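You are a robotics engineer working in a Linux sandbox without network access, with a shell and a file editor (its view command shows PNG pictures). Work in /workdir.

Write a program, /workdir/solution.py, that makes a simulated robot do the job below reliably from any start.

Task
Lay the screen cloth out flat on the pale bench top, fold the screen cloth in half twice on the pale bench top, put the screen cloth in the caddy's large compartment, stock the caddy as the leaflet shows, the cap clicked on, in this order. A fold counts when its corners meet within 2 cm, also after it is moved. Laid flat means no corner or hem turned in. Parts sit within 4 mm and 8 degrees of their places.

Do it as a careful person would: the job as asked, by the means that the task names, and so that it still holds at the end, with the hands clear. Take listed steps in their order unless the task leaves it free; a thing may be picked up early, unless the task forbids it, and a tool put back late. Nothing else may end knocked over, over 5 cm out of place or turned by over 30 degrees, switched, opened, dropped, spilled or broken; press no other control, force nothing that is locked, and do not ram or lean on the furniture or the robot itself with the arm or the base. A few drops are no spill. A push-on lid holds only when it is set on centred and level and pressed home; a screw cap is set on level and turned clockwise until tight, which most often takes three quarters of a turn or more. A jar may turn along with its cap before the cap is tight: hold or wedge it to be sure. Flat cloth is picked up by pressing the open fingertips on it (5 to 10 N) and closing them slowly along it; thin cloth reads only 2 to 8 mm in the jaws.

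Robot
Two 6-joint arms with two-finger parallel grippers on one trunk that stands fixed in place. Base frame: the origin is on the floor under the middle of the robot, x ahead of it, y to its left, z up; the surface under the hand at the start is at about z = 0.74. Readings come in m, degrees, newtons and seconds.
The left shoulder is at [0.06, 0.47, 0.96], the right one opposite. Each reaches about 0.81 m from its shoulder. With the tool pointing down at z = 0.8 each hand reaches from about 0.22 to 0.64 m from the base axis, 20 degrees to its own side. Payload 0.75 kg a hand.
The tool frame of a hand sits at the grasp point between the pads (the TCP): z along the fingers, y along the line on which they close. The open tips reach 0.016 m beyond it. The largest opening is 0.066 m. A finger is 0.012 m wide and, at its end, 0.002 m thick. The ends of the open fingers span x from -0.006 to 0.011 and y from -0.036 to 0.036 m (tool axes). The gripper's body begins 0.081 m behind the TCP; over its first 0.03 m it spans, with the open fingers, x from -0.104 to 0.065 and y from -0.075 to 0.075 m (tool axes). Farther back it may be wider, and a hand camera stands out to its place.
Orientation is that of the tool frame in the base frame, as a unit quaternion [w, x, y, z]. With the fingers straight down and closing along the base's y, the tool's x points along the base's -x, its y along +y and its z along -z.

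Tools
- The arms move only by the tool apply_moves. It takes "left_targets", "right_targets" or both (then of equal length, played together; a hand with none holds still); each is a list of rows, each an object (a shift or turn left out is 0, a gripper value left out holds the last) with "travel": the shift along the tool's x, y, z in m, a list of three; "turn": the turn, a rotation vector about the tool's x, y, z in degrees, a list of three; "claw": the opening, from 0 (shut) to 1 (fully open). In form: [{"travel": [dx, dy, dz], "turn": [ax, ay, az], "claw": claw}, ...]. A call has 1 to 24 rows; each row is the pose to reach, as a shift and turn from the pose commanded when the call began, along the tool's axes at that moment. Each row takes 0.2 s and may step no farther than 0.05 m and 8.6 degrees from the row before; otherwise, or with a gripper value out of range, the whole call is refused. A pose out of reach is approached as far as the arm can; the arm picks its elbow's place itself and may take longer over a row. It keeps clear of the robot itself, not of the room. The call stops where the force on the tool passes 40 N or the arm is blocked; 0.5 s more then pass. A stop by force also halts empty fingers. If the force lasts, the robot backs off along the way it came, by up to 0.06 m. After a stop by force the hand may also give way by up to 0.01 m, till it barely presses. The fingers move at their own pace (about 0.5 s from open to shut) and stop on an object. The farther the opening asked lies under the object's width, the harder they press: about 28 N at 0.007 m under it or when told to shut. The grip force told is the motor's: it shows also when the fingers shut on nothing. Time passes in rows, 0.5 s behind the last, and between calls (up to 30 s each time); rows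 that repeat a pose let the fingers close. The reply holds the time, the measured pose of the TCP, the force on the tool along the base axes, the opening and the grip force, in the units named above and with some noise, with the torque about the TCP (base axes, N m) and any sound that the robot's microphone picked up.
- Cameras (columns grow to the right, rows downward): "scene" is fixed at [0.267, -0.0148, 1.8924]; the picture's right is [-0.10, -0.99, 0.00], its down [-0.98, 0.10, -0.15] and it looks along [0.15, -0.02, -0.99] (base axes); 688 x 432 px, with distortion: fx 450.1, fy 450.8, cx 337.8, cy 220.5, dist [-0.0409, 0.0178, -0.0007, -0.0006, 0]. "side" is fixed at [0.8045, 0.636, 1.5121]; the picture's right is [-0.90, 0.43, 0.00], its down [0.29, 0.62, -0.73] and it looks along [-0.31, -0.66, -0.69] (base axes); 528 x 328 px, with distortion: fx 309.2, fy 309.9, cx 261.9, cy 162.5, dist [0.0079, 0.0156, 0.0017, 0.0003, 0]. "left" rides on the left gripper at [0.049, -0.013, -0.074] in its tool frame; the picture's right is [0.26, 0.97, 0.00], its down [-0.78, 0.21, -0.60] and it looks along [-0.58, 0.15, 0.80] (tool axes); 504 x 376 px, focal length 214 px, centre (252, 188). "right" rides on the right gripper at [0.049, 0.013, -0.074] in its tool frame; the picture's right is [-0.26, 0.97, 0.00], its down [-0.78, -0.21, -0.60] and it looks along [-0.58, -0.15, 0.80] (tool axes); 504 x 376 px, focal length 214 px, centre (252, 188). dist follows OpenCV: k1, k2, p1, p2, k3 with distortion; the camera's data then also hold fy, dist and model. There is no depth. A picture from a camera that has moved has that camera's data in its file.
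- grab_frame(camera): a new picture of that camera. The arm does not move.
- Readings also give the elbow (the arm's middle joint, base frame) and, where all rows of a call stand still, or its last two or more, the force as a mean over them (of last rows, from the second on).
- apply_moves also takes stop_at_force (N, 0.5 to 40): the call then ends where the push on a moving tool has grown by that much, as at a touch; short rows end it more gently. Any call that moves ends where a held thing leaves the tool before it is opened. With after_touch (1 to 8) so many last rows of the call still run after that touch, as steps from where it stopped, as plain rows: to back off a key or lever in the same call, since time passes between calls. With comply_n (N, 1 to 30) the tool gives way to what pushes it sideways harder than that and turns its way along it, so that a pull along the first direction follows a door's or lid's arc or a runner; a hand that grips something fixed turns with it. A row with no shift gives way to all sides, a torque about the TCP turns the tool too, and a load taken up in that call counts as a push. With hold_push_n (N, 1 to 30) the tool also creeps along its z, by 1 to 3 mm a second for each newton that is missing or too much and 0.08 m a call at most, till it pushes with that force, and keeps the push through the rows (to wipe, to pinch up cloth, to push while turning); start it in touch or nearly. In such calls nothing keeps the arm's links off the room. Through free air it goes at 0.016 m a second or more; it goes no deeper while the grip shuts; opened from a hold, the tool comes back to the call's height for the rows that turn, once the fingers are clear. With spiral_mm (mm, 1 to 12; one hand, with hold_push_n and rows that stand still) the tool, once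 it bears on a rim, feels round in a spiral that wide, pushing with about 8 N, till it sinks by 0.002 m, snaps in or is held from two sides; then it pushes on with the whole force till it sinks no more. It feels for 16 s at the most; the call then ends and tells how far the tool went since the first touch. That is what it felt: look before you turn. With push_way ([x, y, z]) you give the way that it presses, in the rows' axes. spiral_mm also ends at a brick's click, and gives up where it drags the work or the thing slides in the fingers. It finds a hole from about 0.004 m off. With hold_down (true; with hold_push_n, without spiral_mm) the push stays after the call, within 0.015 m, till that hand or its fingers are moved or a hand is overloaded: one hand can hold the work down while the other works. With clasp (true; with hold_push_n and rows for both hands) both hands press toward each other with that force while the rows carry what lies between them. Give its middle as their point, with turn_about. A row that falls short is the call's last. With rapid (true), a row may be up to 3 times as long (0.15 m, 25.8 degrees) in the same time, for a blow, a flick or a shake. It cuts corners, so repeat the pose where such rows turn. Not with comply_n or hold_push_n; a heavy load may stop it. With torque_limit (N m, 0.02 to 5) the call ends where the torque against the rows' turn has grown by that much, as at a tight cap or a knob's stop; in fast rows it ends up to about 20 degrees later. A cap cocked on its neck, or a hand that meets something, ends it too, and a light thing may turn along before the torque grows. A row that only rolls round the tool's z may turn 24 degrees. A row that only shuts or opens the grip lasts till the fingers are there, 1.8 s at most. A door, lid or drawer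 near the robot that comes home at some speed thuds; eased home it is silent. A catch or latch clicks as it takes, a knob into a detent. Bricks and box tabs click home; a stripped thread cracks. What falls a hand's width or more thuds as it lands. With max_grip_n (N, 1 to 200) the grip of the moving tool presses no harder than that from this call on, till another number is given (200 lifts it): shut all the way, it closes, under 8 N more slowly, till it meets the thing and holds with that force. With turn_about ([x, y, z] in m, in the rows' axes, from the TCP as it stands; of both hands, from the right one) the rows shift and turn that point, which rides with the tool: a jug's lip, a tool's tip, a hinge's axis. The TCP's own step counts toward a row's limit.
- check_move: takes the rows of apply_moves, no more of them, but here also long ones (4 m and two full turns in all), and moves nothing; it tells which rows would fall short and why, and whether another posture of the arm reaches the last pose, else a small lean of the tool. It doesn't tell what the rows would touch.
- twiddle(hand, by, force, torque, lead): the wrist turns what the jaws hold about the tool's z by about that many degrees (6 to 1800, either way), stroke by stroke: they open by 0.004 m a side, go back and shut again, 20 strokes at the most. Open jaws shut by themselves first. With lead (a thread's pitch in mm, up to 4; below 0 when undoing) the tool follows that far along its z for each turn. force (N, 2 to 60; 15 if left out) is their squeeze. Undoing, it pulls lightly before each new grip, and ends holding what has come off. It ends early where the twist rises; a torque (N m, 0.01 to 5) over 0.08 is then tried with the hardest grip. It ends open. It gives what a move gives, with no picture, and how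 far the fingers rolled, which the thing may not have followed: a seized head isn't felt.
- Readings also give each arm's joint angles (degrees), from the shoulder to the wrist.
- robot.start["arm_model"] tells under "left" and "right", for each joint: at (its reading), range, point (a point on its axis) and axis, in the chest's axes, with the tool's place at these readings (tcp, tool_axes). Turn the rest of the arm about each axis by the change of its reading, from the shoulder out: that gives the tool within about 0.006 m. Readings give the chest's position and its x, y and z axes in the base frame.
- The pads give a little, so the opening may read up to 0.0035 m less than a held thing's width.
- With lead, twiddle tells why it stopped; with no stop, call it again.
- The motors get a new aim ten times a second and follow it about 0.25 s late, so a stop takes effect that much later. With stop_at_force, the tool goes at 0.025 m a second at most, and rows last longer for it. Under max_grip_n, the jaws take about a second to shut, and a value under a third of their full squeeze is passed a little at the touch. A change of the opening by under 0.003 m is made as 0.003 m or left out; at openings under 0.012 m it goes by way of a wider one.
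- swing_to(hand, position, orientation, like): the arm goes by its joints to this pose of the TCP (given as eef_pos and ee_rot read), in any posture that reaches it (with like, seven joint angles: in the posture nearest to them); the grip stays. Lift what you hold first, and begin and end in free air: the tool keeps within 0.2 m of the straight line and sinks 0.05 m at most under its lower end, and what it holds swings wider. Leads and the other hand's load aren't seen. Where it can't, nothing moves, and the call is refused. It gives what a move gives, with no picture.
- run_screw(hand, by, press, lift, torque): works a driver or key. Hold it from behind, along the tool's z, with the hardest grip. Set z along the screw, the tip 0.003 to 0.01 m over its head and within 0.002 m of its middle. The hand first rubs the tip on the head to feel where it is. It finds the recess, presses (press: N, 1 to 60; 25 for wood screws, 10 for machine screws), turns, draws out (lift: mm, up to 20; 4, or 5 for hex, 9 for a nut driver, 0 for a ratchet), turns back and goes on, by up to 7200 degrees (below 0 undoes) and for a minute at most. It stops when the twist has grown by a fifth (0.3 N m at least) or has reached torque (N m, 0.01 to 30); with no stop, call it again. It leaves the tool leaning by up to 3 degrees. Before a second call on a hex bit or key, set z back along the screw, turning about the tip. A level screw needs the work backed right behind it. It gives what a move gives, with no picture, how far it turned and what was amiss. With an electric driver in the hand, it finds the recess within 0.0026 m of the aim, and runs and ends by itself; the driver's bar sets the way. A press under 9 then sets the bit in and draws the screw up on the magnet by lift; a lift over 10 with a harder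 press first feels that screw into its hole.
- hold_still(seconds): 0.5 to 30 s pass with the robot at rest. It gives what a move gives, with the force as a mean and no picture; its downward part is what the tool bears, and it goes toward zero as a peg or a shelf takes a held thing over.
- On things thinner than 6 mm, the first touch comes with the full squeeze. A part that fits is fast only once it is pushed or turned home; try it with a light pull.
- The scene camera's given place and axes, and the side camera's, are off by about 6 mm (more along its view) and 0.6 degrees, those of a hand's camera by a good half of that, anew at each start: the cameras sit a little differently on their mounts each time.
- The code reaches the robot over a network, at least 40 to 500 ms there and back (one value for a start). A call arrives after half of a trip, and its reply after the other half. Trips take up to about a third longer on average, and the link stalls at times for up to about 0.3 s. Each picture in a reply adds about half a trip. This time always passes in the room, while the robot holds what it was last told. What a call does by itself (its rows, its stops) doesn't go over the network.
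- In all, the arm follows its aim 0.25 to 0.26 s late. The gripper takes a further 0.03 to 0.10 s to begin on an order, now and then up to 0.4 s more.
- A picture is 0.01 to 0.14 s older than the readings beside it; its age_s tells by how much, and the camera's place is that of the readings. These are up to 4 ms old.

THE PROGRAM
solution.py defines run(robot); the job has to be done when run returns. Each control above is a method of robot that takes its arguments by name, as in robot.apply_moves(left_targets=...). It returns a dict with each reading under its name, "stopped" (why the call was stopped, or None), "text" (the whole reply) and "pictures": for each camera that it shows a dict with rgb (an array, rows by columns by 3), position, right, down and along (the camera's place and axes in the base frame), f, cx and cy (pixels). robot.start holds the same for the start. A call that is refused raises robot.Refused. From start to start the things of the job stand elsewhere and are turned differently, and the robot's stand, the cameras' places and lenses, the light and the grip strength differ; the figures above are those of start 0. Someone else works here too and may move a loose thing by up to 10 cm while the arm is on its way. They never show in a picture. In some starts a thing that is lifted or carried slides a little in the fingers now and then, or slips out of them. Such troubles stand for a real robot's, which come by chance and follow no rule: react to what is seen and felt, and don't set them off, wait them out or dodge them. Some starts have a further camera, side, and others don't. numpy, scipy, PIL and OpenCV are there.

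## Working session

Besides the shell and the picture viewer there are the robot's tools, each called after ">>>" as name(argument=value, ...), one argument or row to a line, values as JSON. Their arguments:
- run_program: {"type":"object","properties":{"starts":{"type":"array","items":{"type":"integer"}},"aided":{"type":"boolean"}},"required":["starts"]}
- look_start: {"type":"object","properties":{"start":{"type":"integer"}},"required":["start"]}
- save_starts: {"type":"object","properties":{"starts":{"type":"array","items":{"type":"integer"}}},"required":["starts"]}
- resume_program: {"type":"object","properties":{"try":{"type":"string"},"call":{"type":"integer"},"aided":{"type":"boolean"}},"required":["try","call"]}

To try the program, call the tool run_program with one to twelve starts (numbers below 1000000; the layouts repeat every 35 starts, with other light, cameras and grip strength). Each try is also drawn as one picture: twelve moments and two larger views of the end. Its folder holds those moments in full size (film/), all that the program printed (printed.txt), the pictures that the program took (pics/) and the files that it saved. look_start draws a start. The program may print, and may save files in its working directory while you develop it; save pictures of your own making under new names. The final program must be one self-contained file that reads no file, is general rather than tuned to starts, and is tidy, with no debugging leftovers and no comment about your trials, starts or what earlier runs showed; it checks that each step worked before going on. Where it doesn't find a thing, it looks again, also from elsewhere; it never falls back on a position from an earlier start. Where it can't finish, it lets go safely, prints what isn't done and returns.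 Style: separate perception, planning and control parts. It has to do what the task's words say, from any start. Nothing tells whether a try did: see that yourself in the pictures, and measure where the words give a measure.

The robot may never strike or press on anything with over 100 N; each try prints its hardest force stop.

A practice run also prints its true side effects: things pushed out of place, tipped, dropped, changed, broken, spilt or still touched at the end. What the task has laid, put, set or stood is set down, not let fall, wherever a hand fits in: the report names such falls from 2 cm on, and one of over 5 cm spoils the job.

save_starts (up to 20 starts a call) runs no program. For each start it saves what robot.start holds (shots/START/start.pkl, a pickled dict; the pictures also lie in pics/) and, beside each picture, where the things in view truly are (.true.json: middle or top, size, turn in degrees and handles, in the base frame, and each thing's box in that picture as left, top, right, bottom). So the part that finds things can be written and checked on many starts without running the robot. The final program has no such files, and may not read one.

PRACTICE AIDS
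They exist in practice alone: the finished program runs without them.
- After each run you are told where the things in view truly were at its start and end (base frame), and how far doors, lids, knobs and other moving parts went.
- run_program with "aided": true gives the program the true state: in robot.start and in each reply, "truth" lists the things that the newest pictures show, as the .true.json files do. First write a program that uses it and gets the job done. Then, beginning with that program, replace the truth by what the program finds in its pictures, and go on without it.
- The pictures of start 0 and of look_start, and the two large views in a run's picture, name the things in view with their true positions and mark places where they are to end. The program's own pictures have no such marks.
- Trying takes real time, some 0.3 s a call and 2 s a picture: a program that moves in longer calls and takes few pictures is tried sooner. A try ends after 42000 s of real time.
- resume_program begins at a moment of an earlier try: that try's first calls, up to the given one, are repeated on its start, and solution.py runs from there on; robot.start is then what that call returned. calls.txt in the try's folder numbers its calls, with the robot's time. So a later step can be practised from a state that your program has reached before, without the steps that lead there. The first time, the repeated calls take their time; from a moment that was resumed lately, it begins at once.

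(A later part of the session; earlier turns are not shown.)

```bash
cd /workdir; cat src/31_plan_hands.py src/22_cloth_view.py
```

```text
# ======================================================================================
# Planning: pinches, and ways for one or two hands that hold the cloth
# ======================================================================================

PINCH_OPENING = 0.035
ROW_STEP = 0.03
WRIST_REACH = 0.592


def lean_to_reach(side, tips, hand=HAND + TIP[2], reach=WRIST_REACH):
    """How far the fingers must lean away from the shoulder to bring their tips to these points; 180 out of reach."""
    way = np.asarray(tips) - SHOULDER[side]
    share = (length(way) ** 2 + hand ** 2 - reach ** 2) / (2 * hand * length(way))
    lean = np.degrees(np.arctan2(way[..., 2], length(way[..., :2])) + np.arcsin(np.clip(share, -1, 1)))
    return np.where(share < 0.99, lean, 180.0)


def reaching(errors, tip, yaw, tilt=0.0, roll=0.0):
    """A pose with the fingers tilted towards the heading yaw and rolled to the right of it,
    and leaning outwards no more than they must; or None."""
    radial = rot_z(heading(tip - SHOULDER[errors.side]))
    axes = radial.T @ hand_axes(yaw, tilt) @ rot_x(roll)
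    out, across, up = axes[:, 2] * (HAND + TIP[2])
    least = lean_to_reach(errors.side, tip, np.hypot(out, up), np.sqrt(WRIST_REACH ** 2 - across ** 2))
    for lean in np.arange(max(least - np.degrees(np.arctan2(out, -up)), 0), 95, 2.0):
        pose = Pose.with_tip(tip, radial @ rot_y(-lean) @ axes)
        if reach_left(errors, pose) > 1.5:
            return pose
    return None


def level_tilt(side, tip, yaw):
    """The least tilt with which level fingertips reach a point; 0 if there is none."""
    tilts = np.array(sorted(range(-32, 42, 2), key=abs))
    wrists = [Pose.with_tip(tip, hand_axes(yaw, tilt)).point([0, 0, -HAND]) for tilt in tilts]
    return float(tilts[np.argmax(length(np.array(wrists) - SHOULDER[side]) < WRIST_REACH)])


def filled_in(keys, turning=6.0):
    """Rows from key to key; a key is x, y, z, a heading, and anything else that changes evenly."""
    keys = np.array(keys, float)
    counts = np.maximum(length(np.diff(keys[:, :3], axis=0)) / ROW_STEP, abs(np.diff(keys[:, 3])) / turning).astype(int) + 1
    return np.vstack([np.linspace(a, b, count + 1)[1:] for a, b, count in zip(keys, keys[1:], counts)])


def hand_path(errors, rows):
    """Poses for rows of x, y, z, yaw, tilt and perhaps roll; None if one is out of reach."""
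    path = []
    for row in rows:
        path.append(reaching(errors, np.array(row[:3]), *row[3:]))
        if path[-1] is None:
            return None
    return path


def bar_tip(side, key):
    """Where a hand's tips are for a key of the bar: the middle, heading and length of the line from left to right."""
    return np.r_[key[:2] + MIRROR[side] * key[4] / 2 * direction(key[3]), key[2]]


def bar_paths(errors, keys, twists, tilts=(0, 0)):
    """Poses of both hands for keys of the bar. Near the bench they tilt further, if that keeps the fingertips level."""
    paths = {}
    low = np.array(keys)[:, 2] < BENCH_Z + 0.05
    level = [max([tilt] + [level_tilt(side, bar_tip(side, key), key[3] + twists[side]) for key in np.array(keys)[low]], key=abs)
             for side, tilt in zip(SIDES, tilts)]
    rows = filled_in(np.c_[keys, np.where(low[:, None], level, tilts)])
    for i, side in enumerate(SIDES):
        paths[side] = hand_path(errors[side], [[*bar_tip(side, row), row[3] + twists[side], row[5 + i]] for row in rows])
        if paths[side] is None:
            return None
    return paths


def paths_clear(paths, solids, margin=0.003):
    """Whether there are paths, and hands with shut fingers keep clear of each other and of the solids on them."""
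    if paths is None or None in paths.values():
        return False
    some = {side: path[::-2] for side, path in paths.items()}
    return (all(clearance(hand_balls(pose, 0.004), solids) > margin for path in some.values() for pose in path)
            and (len(some) == 1 or paths_apart(some) > 0.008))


@dataclass
class Spot:
    """A place on the cloth to pinch. The fingers raise a ridge with this heading, give or take the slack."""
    place: np.ndarray
    ridge: float
    slack: float = 30.0
    opening: float = PINCH_OPENING
    floor: float = BENCH_Z


@dataclass
class Pinch:
    """A way to pinch a spot with both fingertips on the bench."""
    place: np.ndarray
    yaw: float
    tilt: float
    opening: float
    cost: float = 0.0
    floor: float = BENCH_Z
    roll: float = 0.0

    def above(self, height):
        """The pose with the fingertips' lowest edge so high over the floor."""
        lowest = 0.005 * abs(np.sin(np.radians(self.tilt)))
        return Pose.with_tip(at_height(self.place, self.floor + height + lowest), hand_axes(self.yaw, self.tilt) @ rot_x(self.roll))

    def dipping(self, way, angle):
        """The same with the hand rolled, so that the finger on the side of the heading way is the lower."""
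        return replace(self, roll=angle * np.sign(wrap(way - self.yaw)))

    def key(self, height):
        return [*self.place, self.floor + height, self.yaw, self.tilt]

    def hovering(self, errors):
        return reaching(errors, at_height(self.place, SAFE_Z), self.yaw, self.tilt)

    def possible(self, errors, solids):
        return (all(reach_left(errors, self.above(height)) > 1 for height in (-0.004, 0.035))
                and self.hovering(errors) is not None
                and all(clearance(hand_balls(self.above(height), self.opening + 0.004), solids) > 0.003
                        for height in (0, 0.03, 0.07)))


def pinches(errors, spot, solids):
    """The ways for one hand to pinch a spot, best first."""
    found, radial = [], heading(spot.place - SHOULDER[errors.side][:2])
    if lean_to_reach(errors.side, at_height(spot.place, BENCH_Z)) > 42:
        return found
    for flip, off in itertools.product((0, 180), np.arange(-90, 90, 15.0)):
        yaw = radial + wrap(spot.ridge + flip + off - radial)
        least = level_tilt(errors.side, at_height(spot.place, BENCH_Z), yaw)
        for tilt in (least, least + np.copysign(12, least)) if abs(off) <= spot.slack else ():
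            cost = (off / 40) ** 2 + (tilt / 35) ** 2 + ((yaw - radial) / 200) ** 2
            option = Pinch(spot.place, yaw, tilt, spot.opening, cost, spot.floor)
            if abs(tilt) < 42 and option.possible(errors, solids):
                found.append(option)
                break
    return sorted(found, key=lambda option: option.cost)


def both_fit(errors, grips):
    """Whether the hands can come to their pinches together."""
    over = {side: grip.hovering(errors[side]) for side, grip in grips.items()}
    return (min(arms_apart(over), arms_apart({side: grip.above(0) for side, grip in grips.items()})) > 0.016
            and transit({side: stowed(side) for side in SIDES}, over, 0.25) is not None)


def pinch_pairs(errors, spots, solids):
    """The ways to pinch two spots, the first with the left hand, best first."""
    left = pinches(errors["left"], spots[0], solids)
    right = pinches(errors["right"], spots[1], solids) if left else []
    for pair in sorted(itertools.product(left, right), key=lambda pair: pair[0].cost + pair[1].cost):
        if both_fit(errors, dict(zip(SIDES, pair))):
            yield dict(zip(SIDES, pair))


def bar_between(grips, height=0.0):
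    """The key of the bar between two pinches, and each hand's yaw against it."""
    left, right = (grips[side].place for side in SIDES)
    way = -90 + wrap(heading(right - left) + 90)
    return np.r_[(left + right) / 2, BENCH_Z + height, way, length(right - left)], {side: grips[side].yaw - way for side in SIDES}


def room_at(bench, places):
    """How far places on the bench are from its edges and from the things on it."""
    solids = [bench.tray, bench.caddy, *bench.standing()]
    return np.min([solid.beside(places) - 0.06 * (solid.top > CARRY_Z) for solid in solids]
                  + [places[..., 0] - bench.corner[0] + 0.005, bench.corner[0] + 0.46 - places[..., 0]], axis=0)


def over_work_area(errors, bench, z):
    place = bench.work_area().middle / 2 + [0.18, 0.01 - 0.05 * MIRROR[errors.side]]
    return reaching(errors, at_height(place, z), heading(place - SHOULDER[errors.side][:2]))


def paying_out(hang, end=0.008, drag=0.0):
    """Ways back from the end, and heights, along which a hanging cloth first grazes the bench and is then paid out.
    With drag it is drawn along for longer, which sweeps its lower corners out behind it."""
    return [(hang + 0.04 + 2 * drag, hang + 0.012), (hang - 0.025 + drag, hang - 0.02),
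            (0.42 * hang + drag / 2, max(0.55 * hang, end + 0.03)), (0.0, end)]


@dataclass
class Trail:
    """How a hanging cloth is to be laid down behind the fingertips."""
    steps: list             # the fingertips' ways back from the end, and their heights
    shape: list             # the cloth's outline about the end: ahead, to the left
    ways: dict              # the headings in which the fingertips may travel, each with a cost
    near: tuple = None      # where the end should be, if that matters

    def keys(self, end, way, *rest):
        return np.array([[*(end - back * direction(way)), BENCH_Z + height, *rest] for back, height in self.steps])

    def sites(self, bench, sides, gap=0.0):
        """Costs, ends and headings, best first."""
        grid = Grid(bench.place(0.02, 0.84), bench.place(0.42, 0.26), 0.0125)
        ends, sites = grid.xy.reshape(-1, 2), []
        outline = resampled(np.array(self.shape), 0.03)
        astray = 0 if self.near is None else (length(ends - self.near) / 0.08) ** 2
        for way, cost in self.ways.items():
            room = room_at(bench, ends[:, None] + outline @ rot_z(way)[:2, :2].T).min(1)
            cost = cost + astray + (np.maximum(0.022 - room, 0) / 0.012) ** 2
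            for side, (back, height) in itertools.product(sides, (self.steps[0], (0, 0.008))):
                tips = ends - back * direction(way) + [0, -MIRROR[side] * gap / 2] @ rot_z(wrap(way, 180))[:2, :2].T
                lean = np.maximum(lean_to_reach(side, at_height(tips, BENCH_Z + height)), 0)
                cost = cost + (lean / (25 if back == 0 else 60)) ** 2 + 50 * (lean > (42 if back == 0 else 90))
                cost = cost + (np.maximum(tips[:, 0] - bench.corner[0] - 0.44, 0) / 0.01) ** 2 + (np.maximum(0.23 - tips[:, 0], 0) / 0.02) ** 2
            sites += [(cost[i], ends[i], way) for i in np.argsort(cost)[:40:5]]
        return sorted(sites, key=lambda site: site[0])


# ======================================================================================
# Perception: the cloth's outline
# ======================================================================================

CLOTH_SIDE = 0.294
CLOTH_Z = BENCH_Z + 0.002


def yellowness(view):
    """How much less blue than the bench top each warm pixel is: 0 on the wood, up to 0.6 on the cloth."""
    if "yellow" not in view.cache:
        tint = tints(view)
        warm = (tint[..., 0] > -0.16) & (tint[..., 0] < 0.24) & (tint[..., 2] > -1.3)
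        view.cache["yellow"] = (1 - np.exp(-tint[..., 1])) * warm
    return view.cache["yellow"]


def cloth_mask(view, grid, z=CLOTH_Z):
    """The cloth on a map. Its sheen makes some folds pale, so the border is set by the yellow next to it."""
    yellow = remap(yellowness(view), grid.pixels(view, z))
    pixel = (view.pose.place[2] - z) / view.focal[0] / grid.cell
    rough = yellow > 0.13
    mask = shrink(rough, 2.2 * pixel) | (rough & (yellow > 0.5 * cv2.dilate(yellow, disc(2.5 * pixel))))
    return grow(shrink(mask, 0.002 / grid.cell), 0.002 / grid.cell), yellow


def polygon_area(points):
    x, y = points.T
    return 0.5 * float(x @ np.roll(y, -1) - y @ np.roll(x, -1))


def resampled(ring, step):
    """Evenly spaced points along a closed line."""
    ring = np.vstack([ring, ring[:1]])
    way = np.r_[0, np.cumsum(length(np.diff(ring, axis=0)))]
    marks = np.linspace(0, way[-1], max(int(way[-1] / step), 8), endpoint=False)
    return np.stack([np.interp(marks, way, ring[:, k]) for k in range(2)], -1)


def crossing(*lines):
    """Where the straight lines through two sets of points meet."""
    normals = np.array([np.linalg.svd(points - points.mean(0))[2][1] for points in lines])
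    return np.linalg.lstsq(normals, [normal @ points.mean(0) for normal, points in zip(normals, lines)], rcond=None)[0]


class Outline:
    """The cloth's outline on the bench, anticlockwise."""
    STEP = 0.002

    def __init__(self, points):
        self.points = resampled(points if polygon_area(points) > 0 else points[::-1], self.STEP)
        self.area = polygon_area(self.points)
        self.share = self.area / CLOTH_SIDE ** 2
        moments = cv2.moments(self.points.astype(np.float32) * 1000)
        self.middle = np.array([moments["m10"], moments["m01"]]) / moments["m00"] / 1000

    def along(self, index, way):
        """The point so far along the outline from the point with that index."""
        return self.points[(index + int(round(way / self.STEP))) % len(self.points)]

    def nearest(self, point):
        return int(length(self.points - point[:2]).argmin())

    def depth(self, points):
        """How far inside the outline each point lies; negative outside."""
        ring = (self.points * 1000).astype(np.float32)
        return np.array([cv2.pointPolygonTest(ring, (float(x), float(y)), True)
                         for x, y in np.atleast_2d(points)[:, :2] * 1000]) / 1000

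    def angles(self, span):
        """The inner angle at each point, between the points span before and behind it."""
        index = np.arange(len(self.points))
        back, ahead = self.along(index, -span) - self.points, self.along(index, span) - self.points
        return np.degrees(np.arctan2(ahead[:, 0] * back[:, 1] - ahead[:, 1] * back[:, 0], (back * ahead).sum(1))) % 360

    def tips(self, span=0.03, widest=135):
        """The indices of the outline's sharp points, sharpest first."""
        angles, reach = self.angles(span), int(span / self.STEP)
        around_each = np.min([np.roll(angles, shift) for shift in range(-reach, reach + 1)], axis=0)
        return sorted(np.flatnonzero((angles <= around_each) & (angles < widest)), key=lambda i: angles[i])

    def outward(self, index, span=0.03):
        """The direction in which the outline points at a tip, or faces on an edge."""
        chord = unit(self.points[index] - self.along(index, -span)) + unit(self.along(index, span) - self.points[index])
        return unit([chord[1], -chord[0]])

    def bulge(self, first, second):
        """How far the outline strays from the straight line between two of its points, on the straighter side."""
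        low, high = sorted((first, second))
        along = unit(self.points[high] - self.points[low])
        off = abs((self.points - self.points[low]) @ [-along[1], along[0]])
        return float(min(off[low:high + 1].max(), np.r_[off[high:], off[:low + 1]].max()))

    def corners(self):
        """The indices of the four points that lie farthest into the corners of the smallest box round the outline."""
        angle = cv2.minAreaRect(self.points.astype(np.float32) * 1000)[2]
        return [int((self.points @ direction(angle + 45 + 90 * k)).argmax()) for k in range(4)]

    def box(self):
        """The width and the length of the smallest box round the outline."""
        return np.sort(cv2.minAreaRect(self.points.astype(np.float32) * 1000)[1]) / 1000

    def spread(self, way):
        """How widely the outline is spread in a direction."""
        return float(np.std(self.points @ way))

    def stretch(self, index, first, last):
        """The points from so far to so far along the outline from the point with that index."""
        return self.points[(index + np.arange(int(first / self.STEP), int(last / self.STEP) + 1)) % len(self.points)]

    def full_corner(self, index, near=0.035, far=0.09):
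        """Where the straight stretches of outline before and behind a corner would meet."""
        return crossing(self.stretch(index, -far, -near), self.stretch(index, near, far))

    def frame(self):
        """The corners of the four straight lines through the middles of the sides."""
        corners, count = self.corners(), len(self.points)
        spans = [(after - index) % count * self.STEP for index, after in zip(corners, np.roll(corners, -1))]
        sides = [self.stretch(index, 0.17 * span, 0.83 * span) for index, span in zip(corners, spans)]
        return np.array([crossing(sides[k - 1], sides[k]) for k in range(4)])

    def weave(self):
        """The ends of five lines from side to side, in each of the two directions of the weave."""
        frame, lines = self.frame(), []
        for a, b, c, d in (frame, np.roll(frame, 1, 0)):
            for ends in np.linspace([a, d], [b, c], 11)[1::2]:
                lines.append(ends + self.depth(ends)[:, None] * unit(ends - ends[::-1]))
        return np.reshape(lines, (2, 5, 2, 2))

    def side_facing(self, way):
        """The middle of the side that faces a direction, and the way in from there."""
        frame = self.frame()
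        sides = [((frame[k] + frame[k - 1]) / 2, direction(heading(frame[k] - frame[k - 1]) + 90)) for k in range(4)]
        return min(sides, key=lambda side: side[1] @ way)

    def full_corners(self):
        return np.array([self.full_corner(index) for index in self.corners()])

    def sides(self):
        """The lengths of the sides between those corners, and how far the outline strays from each."""
        corners = self.corners()
        pairs = list(zip(corners, corners[1:] + corners[:1]))
        return np.array([(length(self.points[a] - self.points[b]), self.bulge(a, b)) for a, b in pairs]).T


def lies_flat(cloth):
    """Whether the outline is that of the whole square, with all its corners and hems out."""
    corners = cloth.full_corners()
    return (cloth.share > 0.93 and length(corners - np.roll(corners, 1, 0)).min() > CLOTH_SIDE - 0.017
            and cloth.depth(corners).min() > -0.0085 and cloth.sides()[1].max() < 0.012)


def lies_folded(cloth, folds):
    """Whether the outline is that of the square folded in half so often; a layer that is out of line widens it."""
    over = cloth.box() - np.array([CLOTH_SIDE / 2, CLOTH_SIDE / folds])
    return (over.max() < 0.014 and over.min() > -0.018 and cloth.share > 0.88 / 2 ** folds
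            and cloth.depth(cloth.full_corners()).min() > -0.012)


def see_cloth(view, floor_at, z=CLOTH_Z):
    """The outline of the largest yellow patch on the bench, or None."""
    grid = Grid(np.array([0.1, -0.75]), np.array([0.9, 0.65]), 0.001)
    mask, yellow = cloth_mask(view, grid, z)
    patches = [patch for patch in blobs(mask, smallest=6000)
               if np.percentile(yellow[patch], 90) > 0.25 and (floor_at(grid.xy[patch]) > 0).mean() > 0.6]
    if not patches:
        return None
    ring = max(cv2.findContours(patches[0].astype(np.uint8), cv2.RETR_EXTERNAL, cv2.CHAIN_APPROX_NONE)[0], key=len)
    return Outline(grid.place(ring[:, 0, ::-1].astype(float)))
```

```bash
cd /workdir/dev; python3 z.py 4 '055_start20/s235*.jpg' '055_start20/s236*.jpg' '055_start20/s242*.jpg' '055_start20/s243*.jpg' '055_start20/s247*.jpg' '055_start20/s250*.jpg' '055_start20/c209*.pkl' '055_start20/c257*.pkl' '055_start20/c267*.pkl' '055_start20/c188*.pkl'; grep -E 'TR |LAYERS|ridge|hold|F2 plan|pinched' ../runs/055_start20/log.txt | tail -30
```

```text
[100 t193] pinched {'left': ([440.0, 206.0], 100, 0.0, 0.0022, [4.8, -0.4, -0.0], 9, 0), 'right': ([512.7, 32.9], 70, np.float64(40.0), 0.0026, [8.4, 11.5, 0.7], 7, 0)}
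[103 t196] hold [0.0022, 0.0026]
[123 t241] pinched {'left': ([513.9, 25.2], -76, 16.0, 0.0032, [6.1, -8.0, -0.1], 7, 0), 'right': ([509.3, -231.8], 89, 0.0, 0.0029, [4.0, 0.4, -0.0], 5, 0)}
[126 t244] hold [0.0029, 0.0029]
[194 t393] pinched {'left': ([413.6, 30.3], -88, 0.0, 0.0029, [1.5, -1.8, -0.2], 10, 0), 'right': ([424.6, -233.7], 92, 0.0, 0.0026, [1.3, -0.7, -0.3], 5, 0)}
[197 t396] hold [0.0026, 0.0026]
[198 t396] TR F1 start u [-115  122 -121  124] v [-149 -142  144  151] z [7 1 1 1] tipz 36 max 385 top 51 w [0.0026, 0.0026]
[200 t398] TR F1 hang u [5 7 5 8] v [-147 -139  147  152] z [40 45 44 43] tipz 174 max 298 top 190 w [0.0026, 0.0026]
[202 t403] TR F1 laid u [135 130 131 136] v [-150 -142  147  149] z [1 3 4 6] tipz 9 max 298 top 25 w [0.0026, 0.0026]
[210 t417] F2 plan [340.5, -59.5] -28 [36, 0] [[362.3, -93.1], [461.7, -108.9]] -99 [0.0, 0.0]
[216 t432] pinched {'right': ([354.6, -67.0], -28, 0, 0.0077, [-0.0, 0.1, 0.5], 10, 0)}
[218 t434] hold [0.0067]
[222 t441] ridge right 0.0035 [2.8, 0.3, 1.6]
[222 t441] hold [0.0035]
[226 t448] ridge right 0.0032 [2.6, 1.0, 3.2]
[226 t448] hold [0.0032]
[230 t454] ridge right 0.0029 [3.0, 1.0, 1.7]
[230 t454] hold [0.0029]
[234 t462] ridge right 0.0042 [1.7, -1.5, 1.8]
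[234 t462] hold [0.0042]
[241 t473] ridge left 0.0032 [0.0, 0.4, -0.7]
[244 t473] TR F2 start u [ -98 -105  100   96] v [ 3 -8  6  1] z [4 9 1 3] tipz 22 max 206 top 67 w [0.0032, 0.0042]
[246 t475] TR F2 hang u [-17 -15   4   5] v [12  0  6  0] z [63 51 52 63] tipz 170 max 25 top 211 w [0.0032, 0.0042]
[249 t480] TR F2 laid u [ 81 106 102 103] v [15 -4  2 -5] z [1 1 2 3] tipz 15 max 30 top 61 w [0.0032, 0.0042]
[257 t492] LAYERS u [128 154 150 152] v [85 69 74 67] z [1 1 2 3] max 30 top 0.763 share 1.02 [152.6, 156.3]
[257 t492] LAYERS u [128 154 150 152] v [85 69 74 67] z [1 1 2 3] max 30 top 0.763 share 1.02 [152.6, 156.3]
[261 t505] hold [0.0026]
[267 t518] LAYERS u [147 161 159 151] v [74 63 66 62] z [ 5  5  6 11] max 19 top 0.763 share 1.05 [151.0, 160.0]
[267 t518] LAYERS u [147 161 159 151] v [74 63 66 62] z [ 5  5  6 11] max 19 top 0.763 share 1.05 [151.0, 160.0]
```

View /workdir/view/a.png

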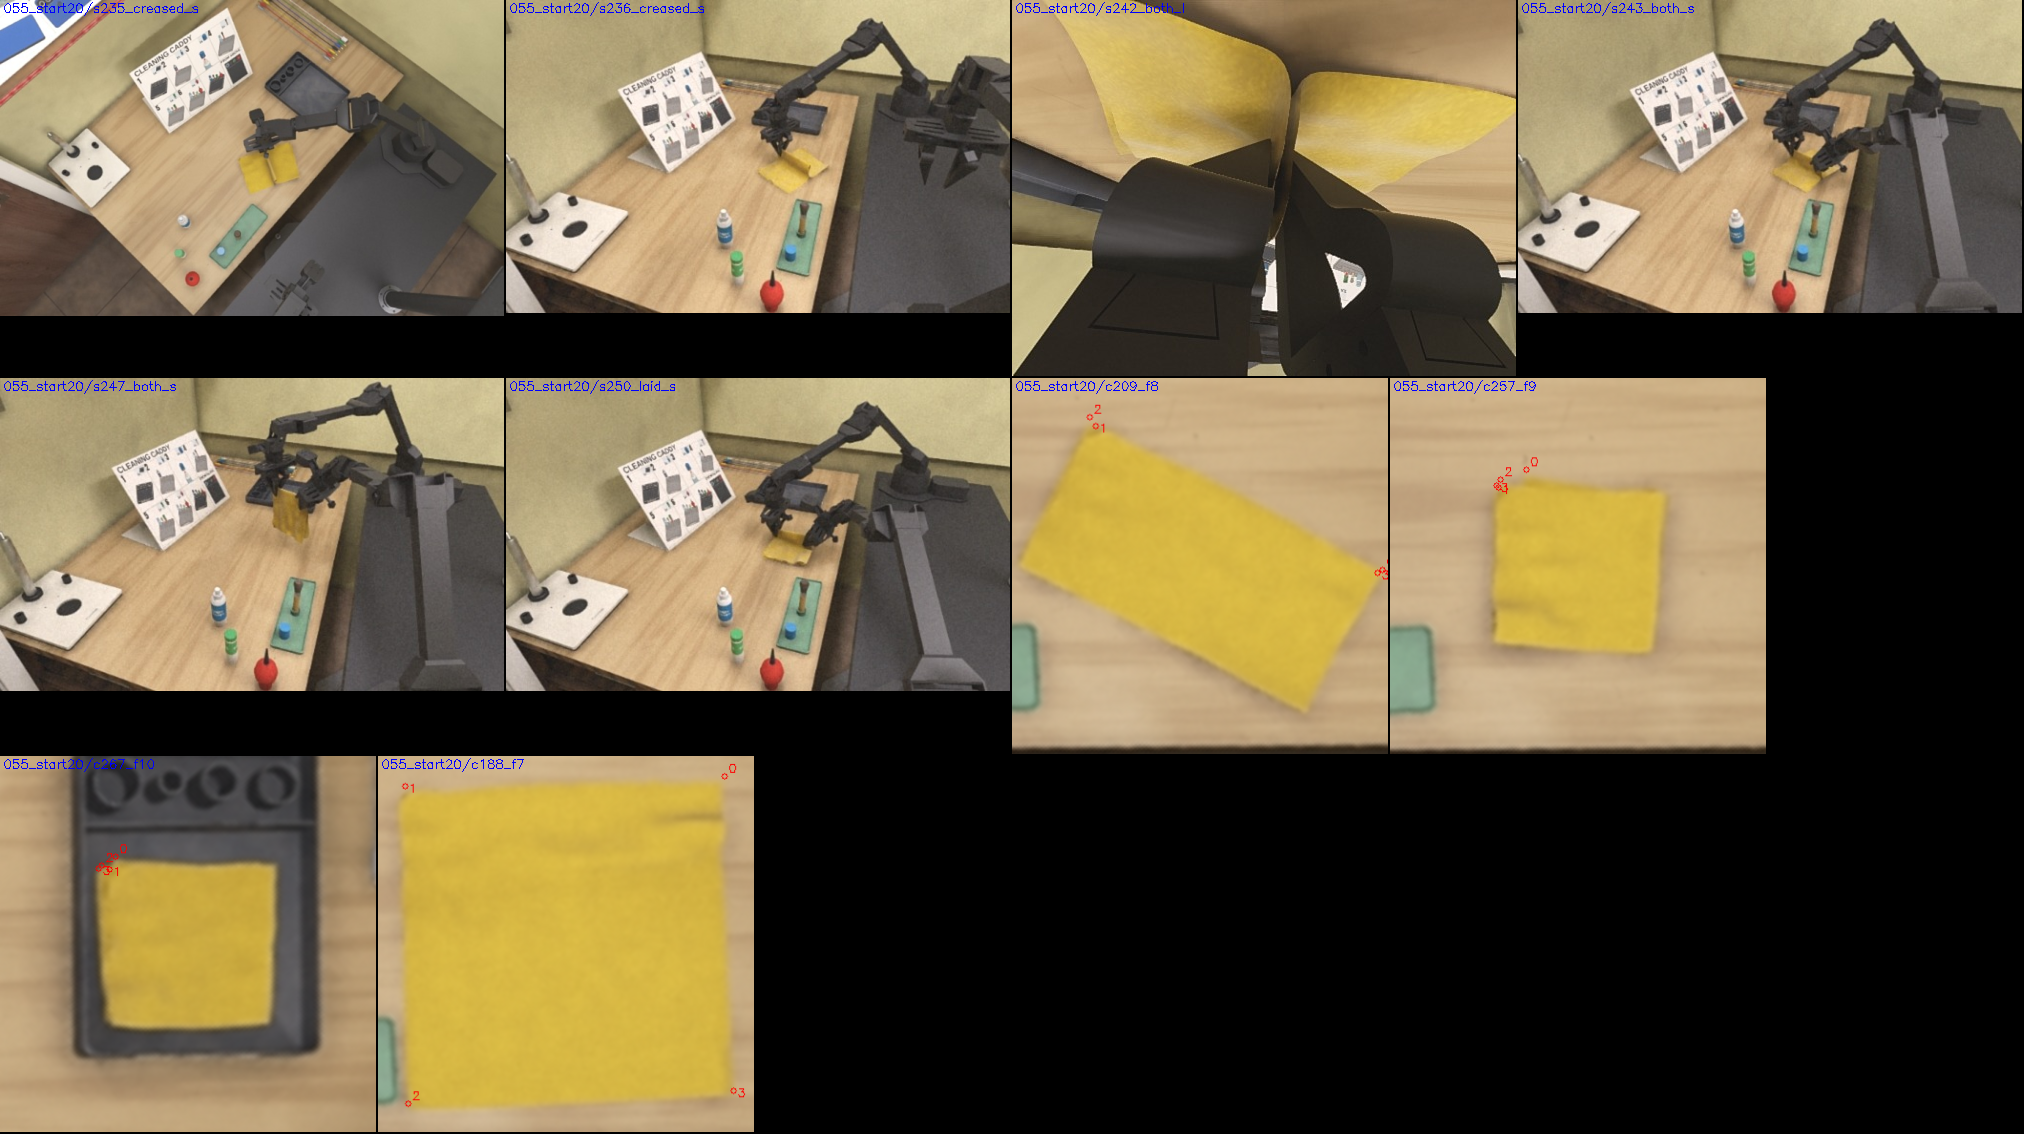

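```bash
cd /workdir/runs; for s in 0 2 8 9 11 15 16 18 20; do echo "== $s"; grep -E 'TR |LAYERS|CHECKPOINT st[12]' 055_start$s/log.txt | uniq | cut -c1-150; done; cat ../dev/t9.py | tail -25
```

```text
== 0
[275 t663] CHECKPOINT st1_275 real 1053
[284 t682] TR F1 start u [-122  121 -125  119] v [-149 -146  147  149] z [1 7 2 8] tipz 36 max 383 top 51 w [0.0022, 0.0022]
[286 t684] TR F1 hang u [-1 19 -7 11] v [-149 -146  147  146] z [45 51 43 44] tipz 176 max 295 top 191 w [0.0022, 0.0022]
[288 t690] TR F1 laid u [118 120 124 128] v [-148 -147  150  149] z [ 5  9  4 11] tipz 12 max 298 top 27 w [0.0022, 0.0022]
[296 t711] CHECKPOINT st2_296 real 1164
[330 t781] TR F2 start u [ -98 -114  103   82] v [ -4 -14   7  13] z [11  4  4 10] tipz 24 max 218 top 64 w [0.0029, 0.0038]
[332 t785] TR F2 hang u [-18  -4   4  21] v [ -1 -12  -3  -3] z [61 43 45 62] tipz 168 max 39 top 210 w [0.0029, 0.0038]
[335 t792] TR F2 laid u [ 83 113 110 100] v [ 11 -10   1   0] z [ 1  1  5 14] tipz 17 max 37 top 54 w [0.0032, 0.0038]
[344 t808] LAYERS u [129 160 157 147] v [75 54 65 65] z [ 1  1  5 14] max 37 top 0.762 share 1.03 [148.9, 158.6]
[355 t839] LAYERS u [147 165 161 150] v [73 54 66 66] z [ 5  7 12 21] max 26 top 0.767 share 1.03 [147.0, 160.0]
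== 2
[261 t604] CHECKPOINT st1_261 real 954
[270 t623] TR F1 start u [-127  113 -119  118] v [-149 -143  137  151] z [ 6  1 12  1] tipz 36 max 388 top 52 w [0.0022, 0.0022]
[272 t626] TR F1 hang u [  2   7 -12   1] v [-150 -142  137  152] z [44 50 50 43] tipz 175 max 302 top 191 w [0.0022, 0.0022]
[274 t631] TR F1 laid u [123 122 117 125] v [-146 -140  147  155] z [1 7 1 3] tipz 11 max 301 top 26 w [0.0022, 0.0022]
[282 t647] CHECKPOINT st2_282 real 1038
[316 t714] TR F2 start u [-112 -113  111  110] v [-10 -15  -2  -4] z [4 1 1 3] tipz 24 max 224 top 62 w [0.0031, 0.0045]
[318 t717] TR F2 hang u [-12   0   9  13] v [ -3 -15  -6  -7] z [50 47 43 49] tipz 168 max 25 top 209 w [0.0031, 0.0045]
[321 t723] TR F2 laid u [ 93 107 115 114] v [  2 -11  -4  -8] z [5 1 1 5] tipz 14 max 24 top 53 w [0.0031, 0.0045]
[329 t736] LAYERS u [126 142 149 147] v [72 60 68 65] z [5 1 1 5] max 24 top 0.758 share 1.01 [150.7, 151.6]
[339 t764] LAYERS u [146 149 151 147] v [65 58 66 61] z [ 6  7  8 12] max 8 top 0.761 share 1.03 [151.2, 151.7]
== 8
[258 t609] CHECKPOINT st1_258 real 950
[267 t628] TR F1 start u [-125  106 -122  122] v [-145 -158  143  138] z [12  5 13  1] tipz 38 max 378 top 50 w [0.0024, 0.0027]
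[269 t631] TR F1 hang u [-28  -4 -17  -2] v [-142 -159  142  136] z [48 62 43 40] tipz 174 max 302 top 188 w [0.0024, 0.0027]
[271 t636] TR F1 laid u [127 110 125 130] v [-147 -157  147  139] z [1 8 1 3] tipz 11 max 305 top 25 w [0.0024, 0.0027]
== 9
[249 t552] CHECKPOINT st1_249 real 939
[258 t571] TR F1 start u [-105  130 -124  121] v [-152 -150  141  140] z [7 9 2 1] tipz 37 max 387 top 52 w [0.0025, 0.0027]
[260 t573] TR F1 hang u [-17  -7  -8   2] v [-149 -156  140  135] z [60 42 43 44] tipz 175 max 295 top 190 w [0.0025, 0.0027]
[262 t578] TR F1 laid u [113 140 128 132] v [-153 -149  143  143] z [1 9 1 3] tipz 11 max 297 top 25 w [0.0025, 0.0027]
[270 t599] CHECKPOINT st2_270 real 1033
[304 t659] TR F2 start u [ -97 -111  138  122] v [  3 -10 -20   5] z [5 1 1 9] tipz 23 max 249 top 55 w [0.0032, 0.0034]
[306 t662] TR F2 hang u [-17  -7   9  28] v [  5  -6 -21  -2] z [66 47 18 36] tipz 170 max 60 top 202 w [0.0032, 0.0034]
[309 t668] TR F2 laid u [ 85 108 143 126] v [  5  -6 -23   3] z [ 1  1  1 14] tipz 13 max 65 top 47 w [0.0034, 0.0034]
[318 t682] LAYERS u [121 145 181 160] v [70 60 47 73] z [ 1  1  1 11] max 65 top 0.765 share 1.15 [151.5, 180.0]
[329 t712] LAYERS u [134 152 175 158] v [68 59 47 78] z [ 5  5 25 16] max 50 top 0.765 share 1.13 [155.0, 168.6]
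== 11
[293 t604] CHECKPOINT st1_293 real 1073
[302 t622] TR F1 start u [-119  121 -124  122] v [-146 -150  149  141] z [8 1 1 1] tipz 37 max 387 top 52 w [0.0027, 0.0031]
[304 t624] TR F1 hang u [ 2 11 -9 -5] v [-144 -150  149  139] z [45 45 42 46] tipz 177 max 299 top 192 w [0.0027, 0.0031]
[306 t628] TR F1 laid u [130 133 131 133] v [-146 -149  150  143] z [1 1 1 2] tipz 10 max 299 top 25 w [0.0027, 0.0031]
[314 t641] CHECKPOINT st2_314 real 1154
[348 t698] TR F2 start u [-113 -119  126  125] v [-29 -24   0   3] z [3 1 1 3] tipz 21 max 247 top 49 w [0.0048, 0.0039]
[350 t700] TR F2 hang u [-9 -4 -5  1] v [-29 -25  -4   8] z [51 36 36 43] tipz 173 max 39 top 197 w [0.0048, 0.0039]
[353 t705] TR F2 laid u [110 125 128 130] v [-21 -23   3   5] z [1 1 1 1] tipz 12 max 33 top 38 w [0.0048, 0.0037]
[361 t721] LAYERS u [134 149 148 149] v [56 56 82 85] z [1 1 1 2] max 33 top 0.768 share 1.10 [158.0, 171.0]
[371 t748] LAYERS u [144 153 152 150] v [51 48 76 79] z [5 5 5 6] max 31 top 0.765 share 1.13 [158.2, 170.3]
== 15
[217 t452] CHECKPOINT st1_217 real 796
[226 t469] TR F1 start u [-119  122 -125  120] v [-148 -144  149  151] z [5 1 1 1] tipz 36 max 383 top 52 w [0.0022, 0.0028]
[228 t471] TR F1 hang u [-1  9 -6 -4] v [-146 -144  149  148] z [45 46 42 46] tipz 175 max 296 top 190 w [0.0022, 0.0028]
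[230 t476] TR F1 laid u [129 132 130 132] v [-146 -143  153  152] z [2 2 1 2] tipz 10 max 299 top 25 w [0.0022, 0.0028]
[238 t490] CHECKPOINT st2_238 real 870
[291 t584] TR F2 start u [ -98 -113   97   96] v [ 1 -9  0  0] z [1 2 1 3] tipz 22 max 211 top 72 w [0.0032, 0.0038]
[293 t586] TR F2 hang u [-3 -3  0  4] v [ 3 -5 -5 -8] z [66 46 51 59] tipz 168 max 21 top 217 w [0.0032, 0.0038]
[296 t591] TR F2 laid u [ 68 101  99 100] v [19 -1  1 -1] z [4 1 5 5] tipz 16 max 39 top 65 w [0.0032, 0.0038]
[305 t604] LAYERS u [123 157 153 155] v [76 57 59 58] z [5 1 5 5] max 39 top 0.758 share 1.05 [156.9, 160.7]
[316 t632] LAYERS u [141 155 154 149] v [75 66 65 64] z [ 6  5  7 10] max 16 top 0.761 share 1.03 [152.2, 157.1]
== 16
[374 t876] CHECKPOINT st1_374 real 1429
[383 t896] TR F1 start u [-120  111 -106  123] v [-146 -148  149  146] z [7 1 1 5] tipz 37 max 380 top 51 w [0.0023, 0.0023]
[385 t899] TR F1 hang u [-3  0  6 10] v [-147 -146  146  149] z [48 54 56 46] tipz 176 max 295 top 193 w [0.0023, 0.0023]
[387 t904] TR F1 laid u [117 115 109 130] v [-147 -148  150  149] z [1 2 1 5] tipz 12 max 298 top 27 w [0.0023, 0.0023]
[395 t921] CHECKPOINT st2_395 real 1512
[429 t990] TR F2 start u [-109 -109  115  114] v [ 11 -13 -11 -15] z [6 1 1 4] tipz 22 max 225 top 55 w [0.0031, 0.0039]
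[431 t994] TR F2 hang u [-8 -5 26 28] v [ 14  -8 -10 -15] z [52 46 48 51] tipz 171 max 46 top 202 w [0.0031, 0.0039]
[434 t1000] TR F2 laid u [102 115 120 120] v [ 18 -14 -12 -16] z [2 1 2 5] tipz 13 max 38 top 46 w [0.0032, 0.0036]
[443 t1020] LAYERS u [130 147 151 151] v [83 52 54 51] z [1 1 2 5] max 38 top 0.764 share 1.07 [150.5, 170.6]
[454 t1051] LAYERS u [148 154 157 156] v [78 47 48 45] z [ 5  6  8 10] max 34 top 0.77 share 1.07 [151.1, 170.2]
== 18
[339 t768] CHECKPOINT st1_339 real 1198
[349 t788] TR F1 start u [-112  126 -117  128] v [-142 -149  150  148] z [3 2 3 1] tipz 36 max 386 top 52 w [0.0027, 0.0027]
[351 t790] TR F1 hang u [ 4 14  2  7] v [-142 -152  149  145] z [49 50 43 43] tipz 176 max 302 top 194 w [0.0027, 0.0027]
[353 t796] TR F1 laid u [133 137 126 135] v [-143 -150  151  148] z [3 5 1 1] tipz 11 max 302 top 26 w [0.0025, 0.0027]
[361 t812] CHECKPOINT st2_361 real 1294
[395 t875] TR F2 start u [-100 -112  112  110] v [ -1 -11 -12 -11] z [3 1 6 9] tipz 21 max 224 top 65 w [0.003, 0.004]
[397 t878] TR F2 hang u [-11  -8   6  16] v [  4  -3 -10  -9] z [60 44 47 54] tipz 170 max 31 top 213 w [0.003, 0.004]
[400 t884] TR F2 laid u [ 89 112 114 106] v [12  3 -5 -3] z [ 1  1  6 12] tipz 17 max 30 top 55 w [0.003, 0.004]
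[409 t898] LAYERS u [131 154 157 148] v [87 80 71 75] z [ 1  1  7 13] max 30 top 0.775 share 1.02 [149.1, 159.4]
[420 t929] LAYERS u [144 152 152 145] v [78 75 68 72] z [ 5 10 16 18] max 16 top 0.763 share 1.01 [148.6, 154.2]
== 20
[189 t379] CHECKPOINT st1_189 real 642
[198 t396] TR F1 start u [-115  122 -121  124] v [-149 -142  144  151] z [7 1 1 1] tipz 36 max 385 top 51 w [0.0026, 0.0026]
[200 t398] TR F1 hang u [5 7 5 8] v [-147 -139  147  152] z [40 45 44 43] tipz 174 max 298 top 190 w [0.0026, 0.0026]
[202 t403] TR F1 laid u [135 130 131 136] v [-150 -142  147  149] z [1 3 4 6] tipz 9 max 298 top 25 w [0.0026, 0.0026]
[210 t417] CHECKPOINT st2_210 real 719
[244 t473] TR F2 start u [ -98 -105  100   96] v [ 3 -8  6  1] z [4 9 1 3] tipz 22 max 206 top 67 w [0.0032, 0.0042]
[246 t475] TR F2 hang u [-17 -15   4   5] v [12  0  6  0] z [63 51 52 63] tipz 170 max 25 top 211 w [0.0032, 0.0042]
[249 t480] TR F2 laid u [ 81 106 102 103] v [15 -4  2 -5] z [1 1 2 3] tipz 15 max 30 top 61 w [0.0032, 0.0042]
[257 t492] LAYERS u [128 154 150 152] v [85 69 74 67] z [1 1 2 3] max 30 top 0.763 share 1.02 [152.6, 156.3]
[267 t518] LAYERS u [147 161 159 151] v [74 63 66 62] z [ 5  5  6 11] max 19 top 0.763 share 1.05 [151.0, 160.0]
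    box=bench.compartment(); off=float(np.clip((apex-m)@direction(way+90),-0.04,0.04))
    keys=[trailing(last,apex+D*b,0.007,way,roll),trailing(last,apex-0.0*b,0.05,way,45)]
    keys+=[trailing(last,box.place((off,a)),h,box.yaw-90,q) for a,h,q in ((0.11,0.06,45),(-0.03,0.055,45),(-0.062,0.02,32))]
    path=hand_path(e,filled_in(keys)); log('carry clear',paths_clear({'right':path},bench.solids()),'pinned',pinned)
    follow(rig,{'right':path}); way=box.yaw-90; trace(rig,'CA in',order,way,pic='right')
    slip_out(rig,'right'); bench.fold_faces=direction(way); look_at_cloth(rig,bench); layers(bench,order); log('STEP put it in the caddy',lies_in_caddy(bench),mm(bench.cloth.box()))
_spread=spread_once
def spread_once(rig,*a):
    if rig.reply['t']>820: raise Enough()
    return _spread(rig,*a)
_handle=handle
def handle(rig,*a):
    if rig.reply['t']>1030: raise Enough()
    return _handle(rig,*a)
def experiments(rig,bench,n):
    order=first(rig,bench); carry(rig,bench,order,n,*second(rig,bench,order,n))
def run(robot):
    rig=begin(robot)
    try:
        bench=find_bench(rig,get_ready(rig)); checkpoint(rig,'ready'); n=int(1e4*abs(robot.start['left_eef_pos'][1]+robot.start['right_eef_pos'][0])) if start_no() is None else start_no(); log('variant',n%4,os.getcwd())
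        for part in PARTS: search(rig,bench,part)
        look_at_cloth(rig,bench); lay_flat(rig,bench); log('STEP lay the cloth out flat',lies_flat(bench.cloth),mm(bench.cloth.box())); stage_hook(rig,bench,1)
        experiments(rig,bench,n); stock_caddy(rig,bench); log('ALL STOCKED')
    except Exception: log(traceback.format_exc())
    log('real',time.time()-T0)
```

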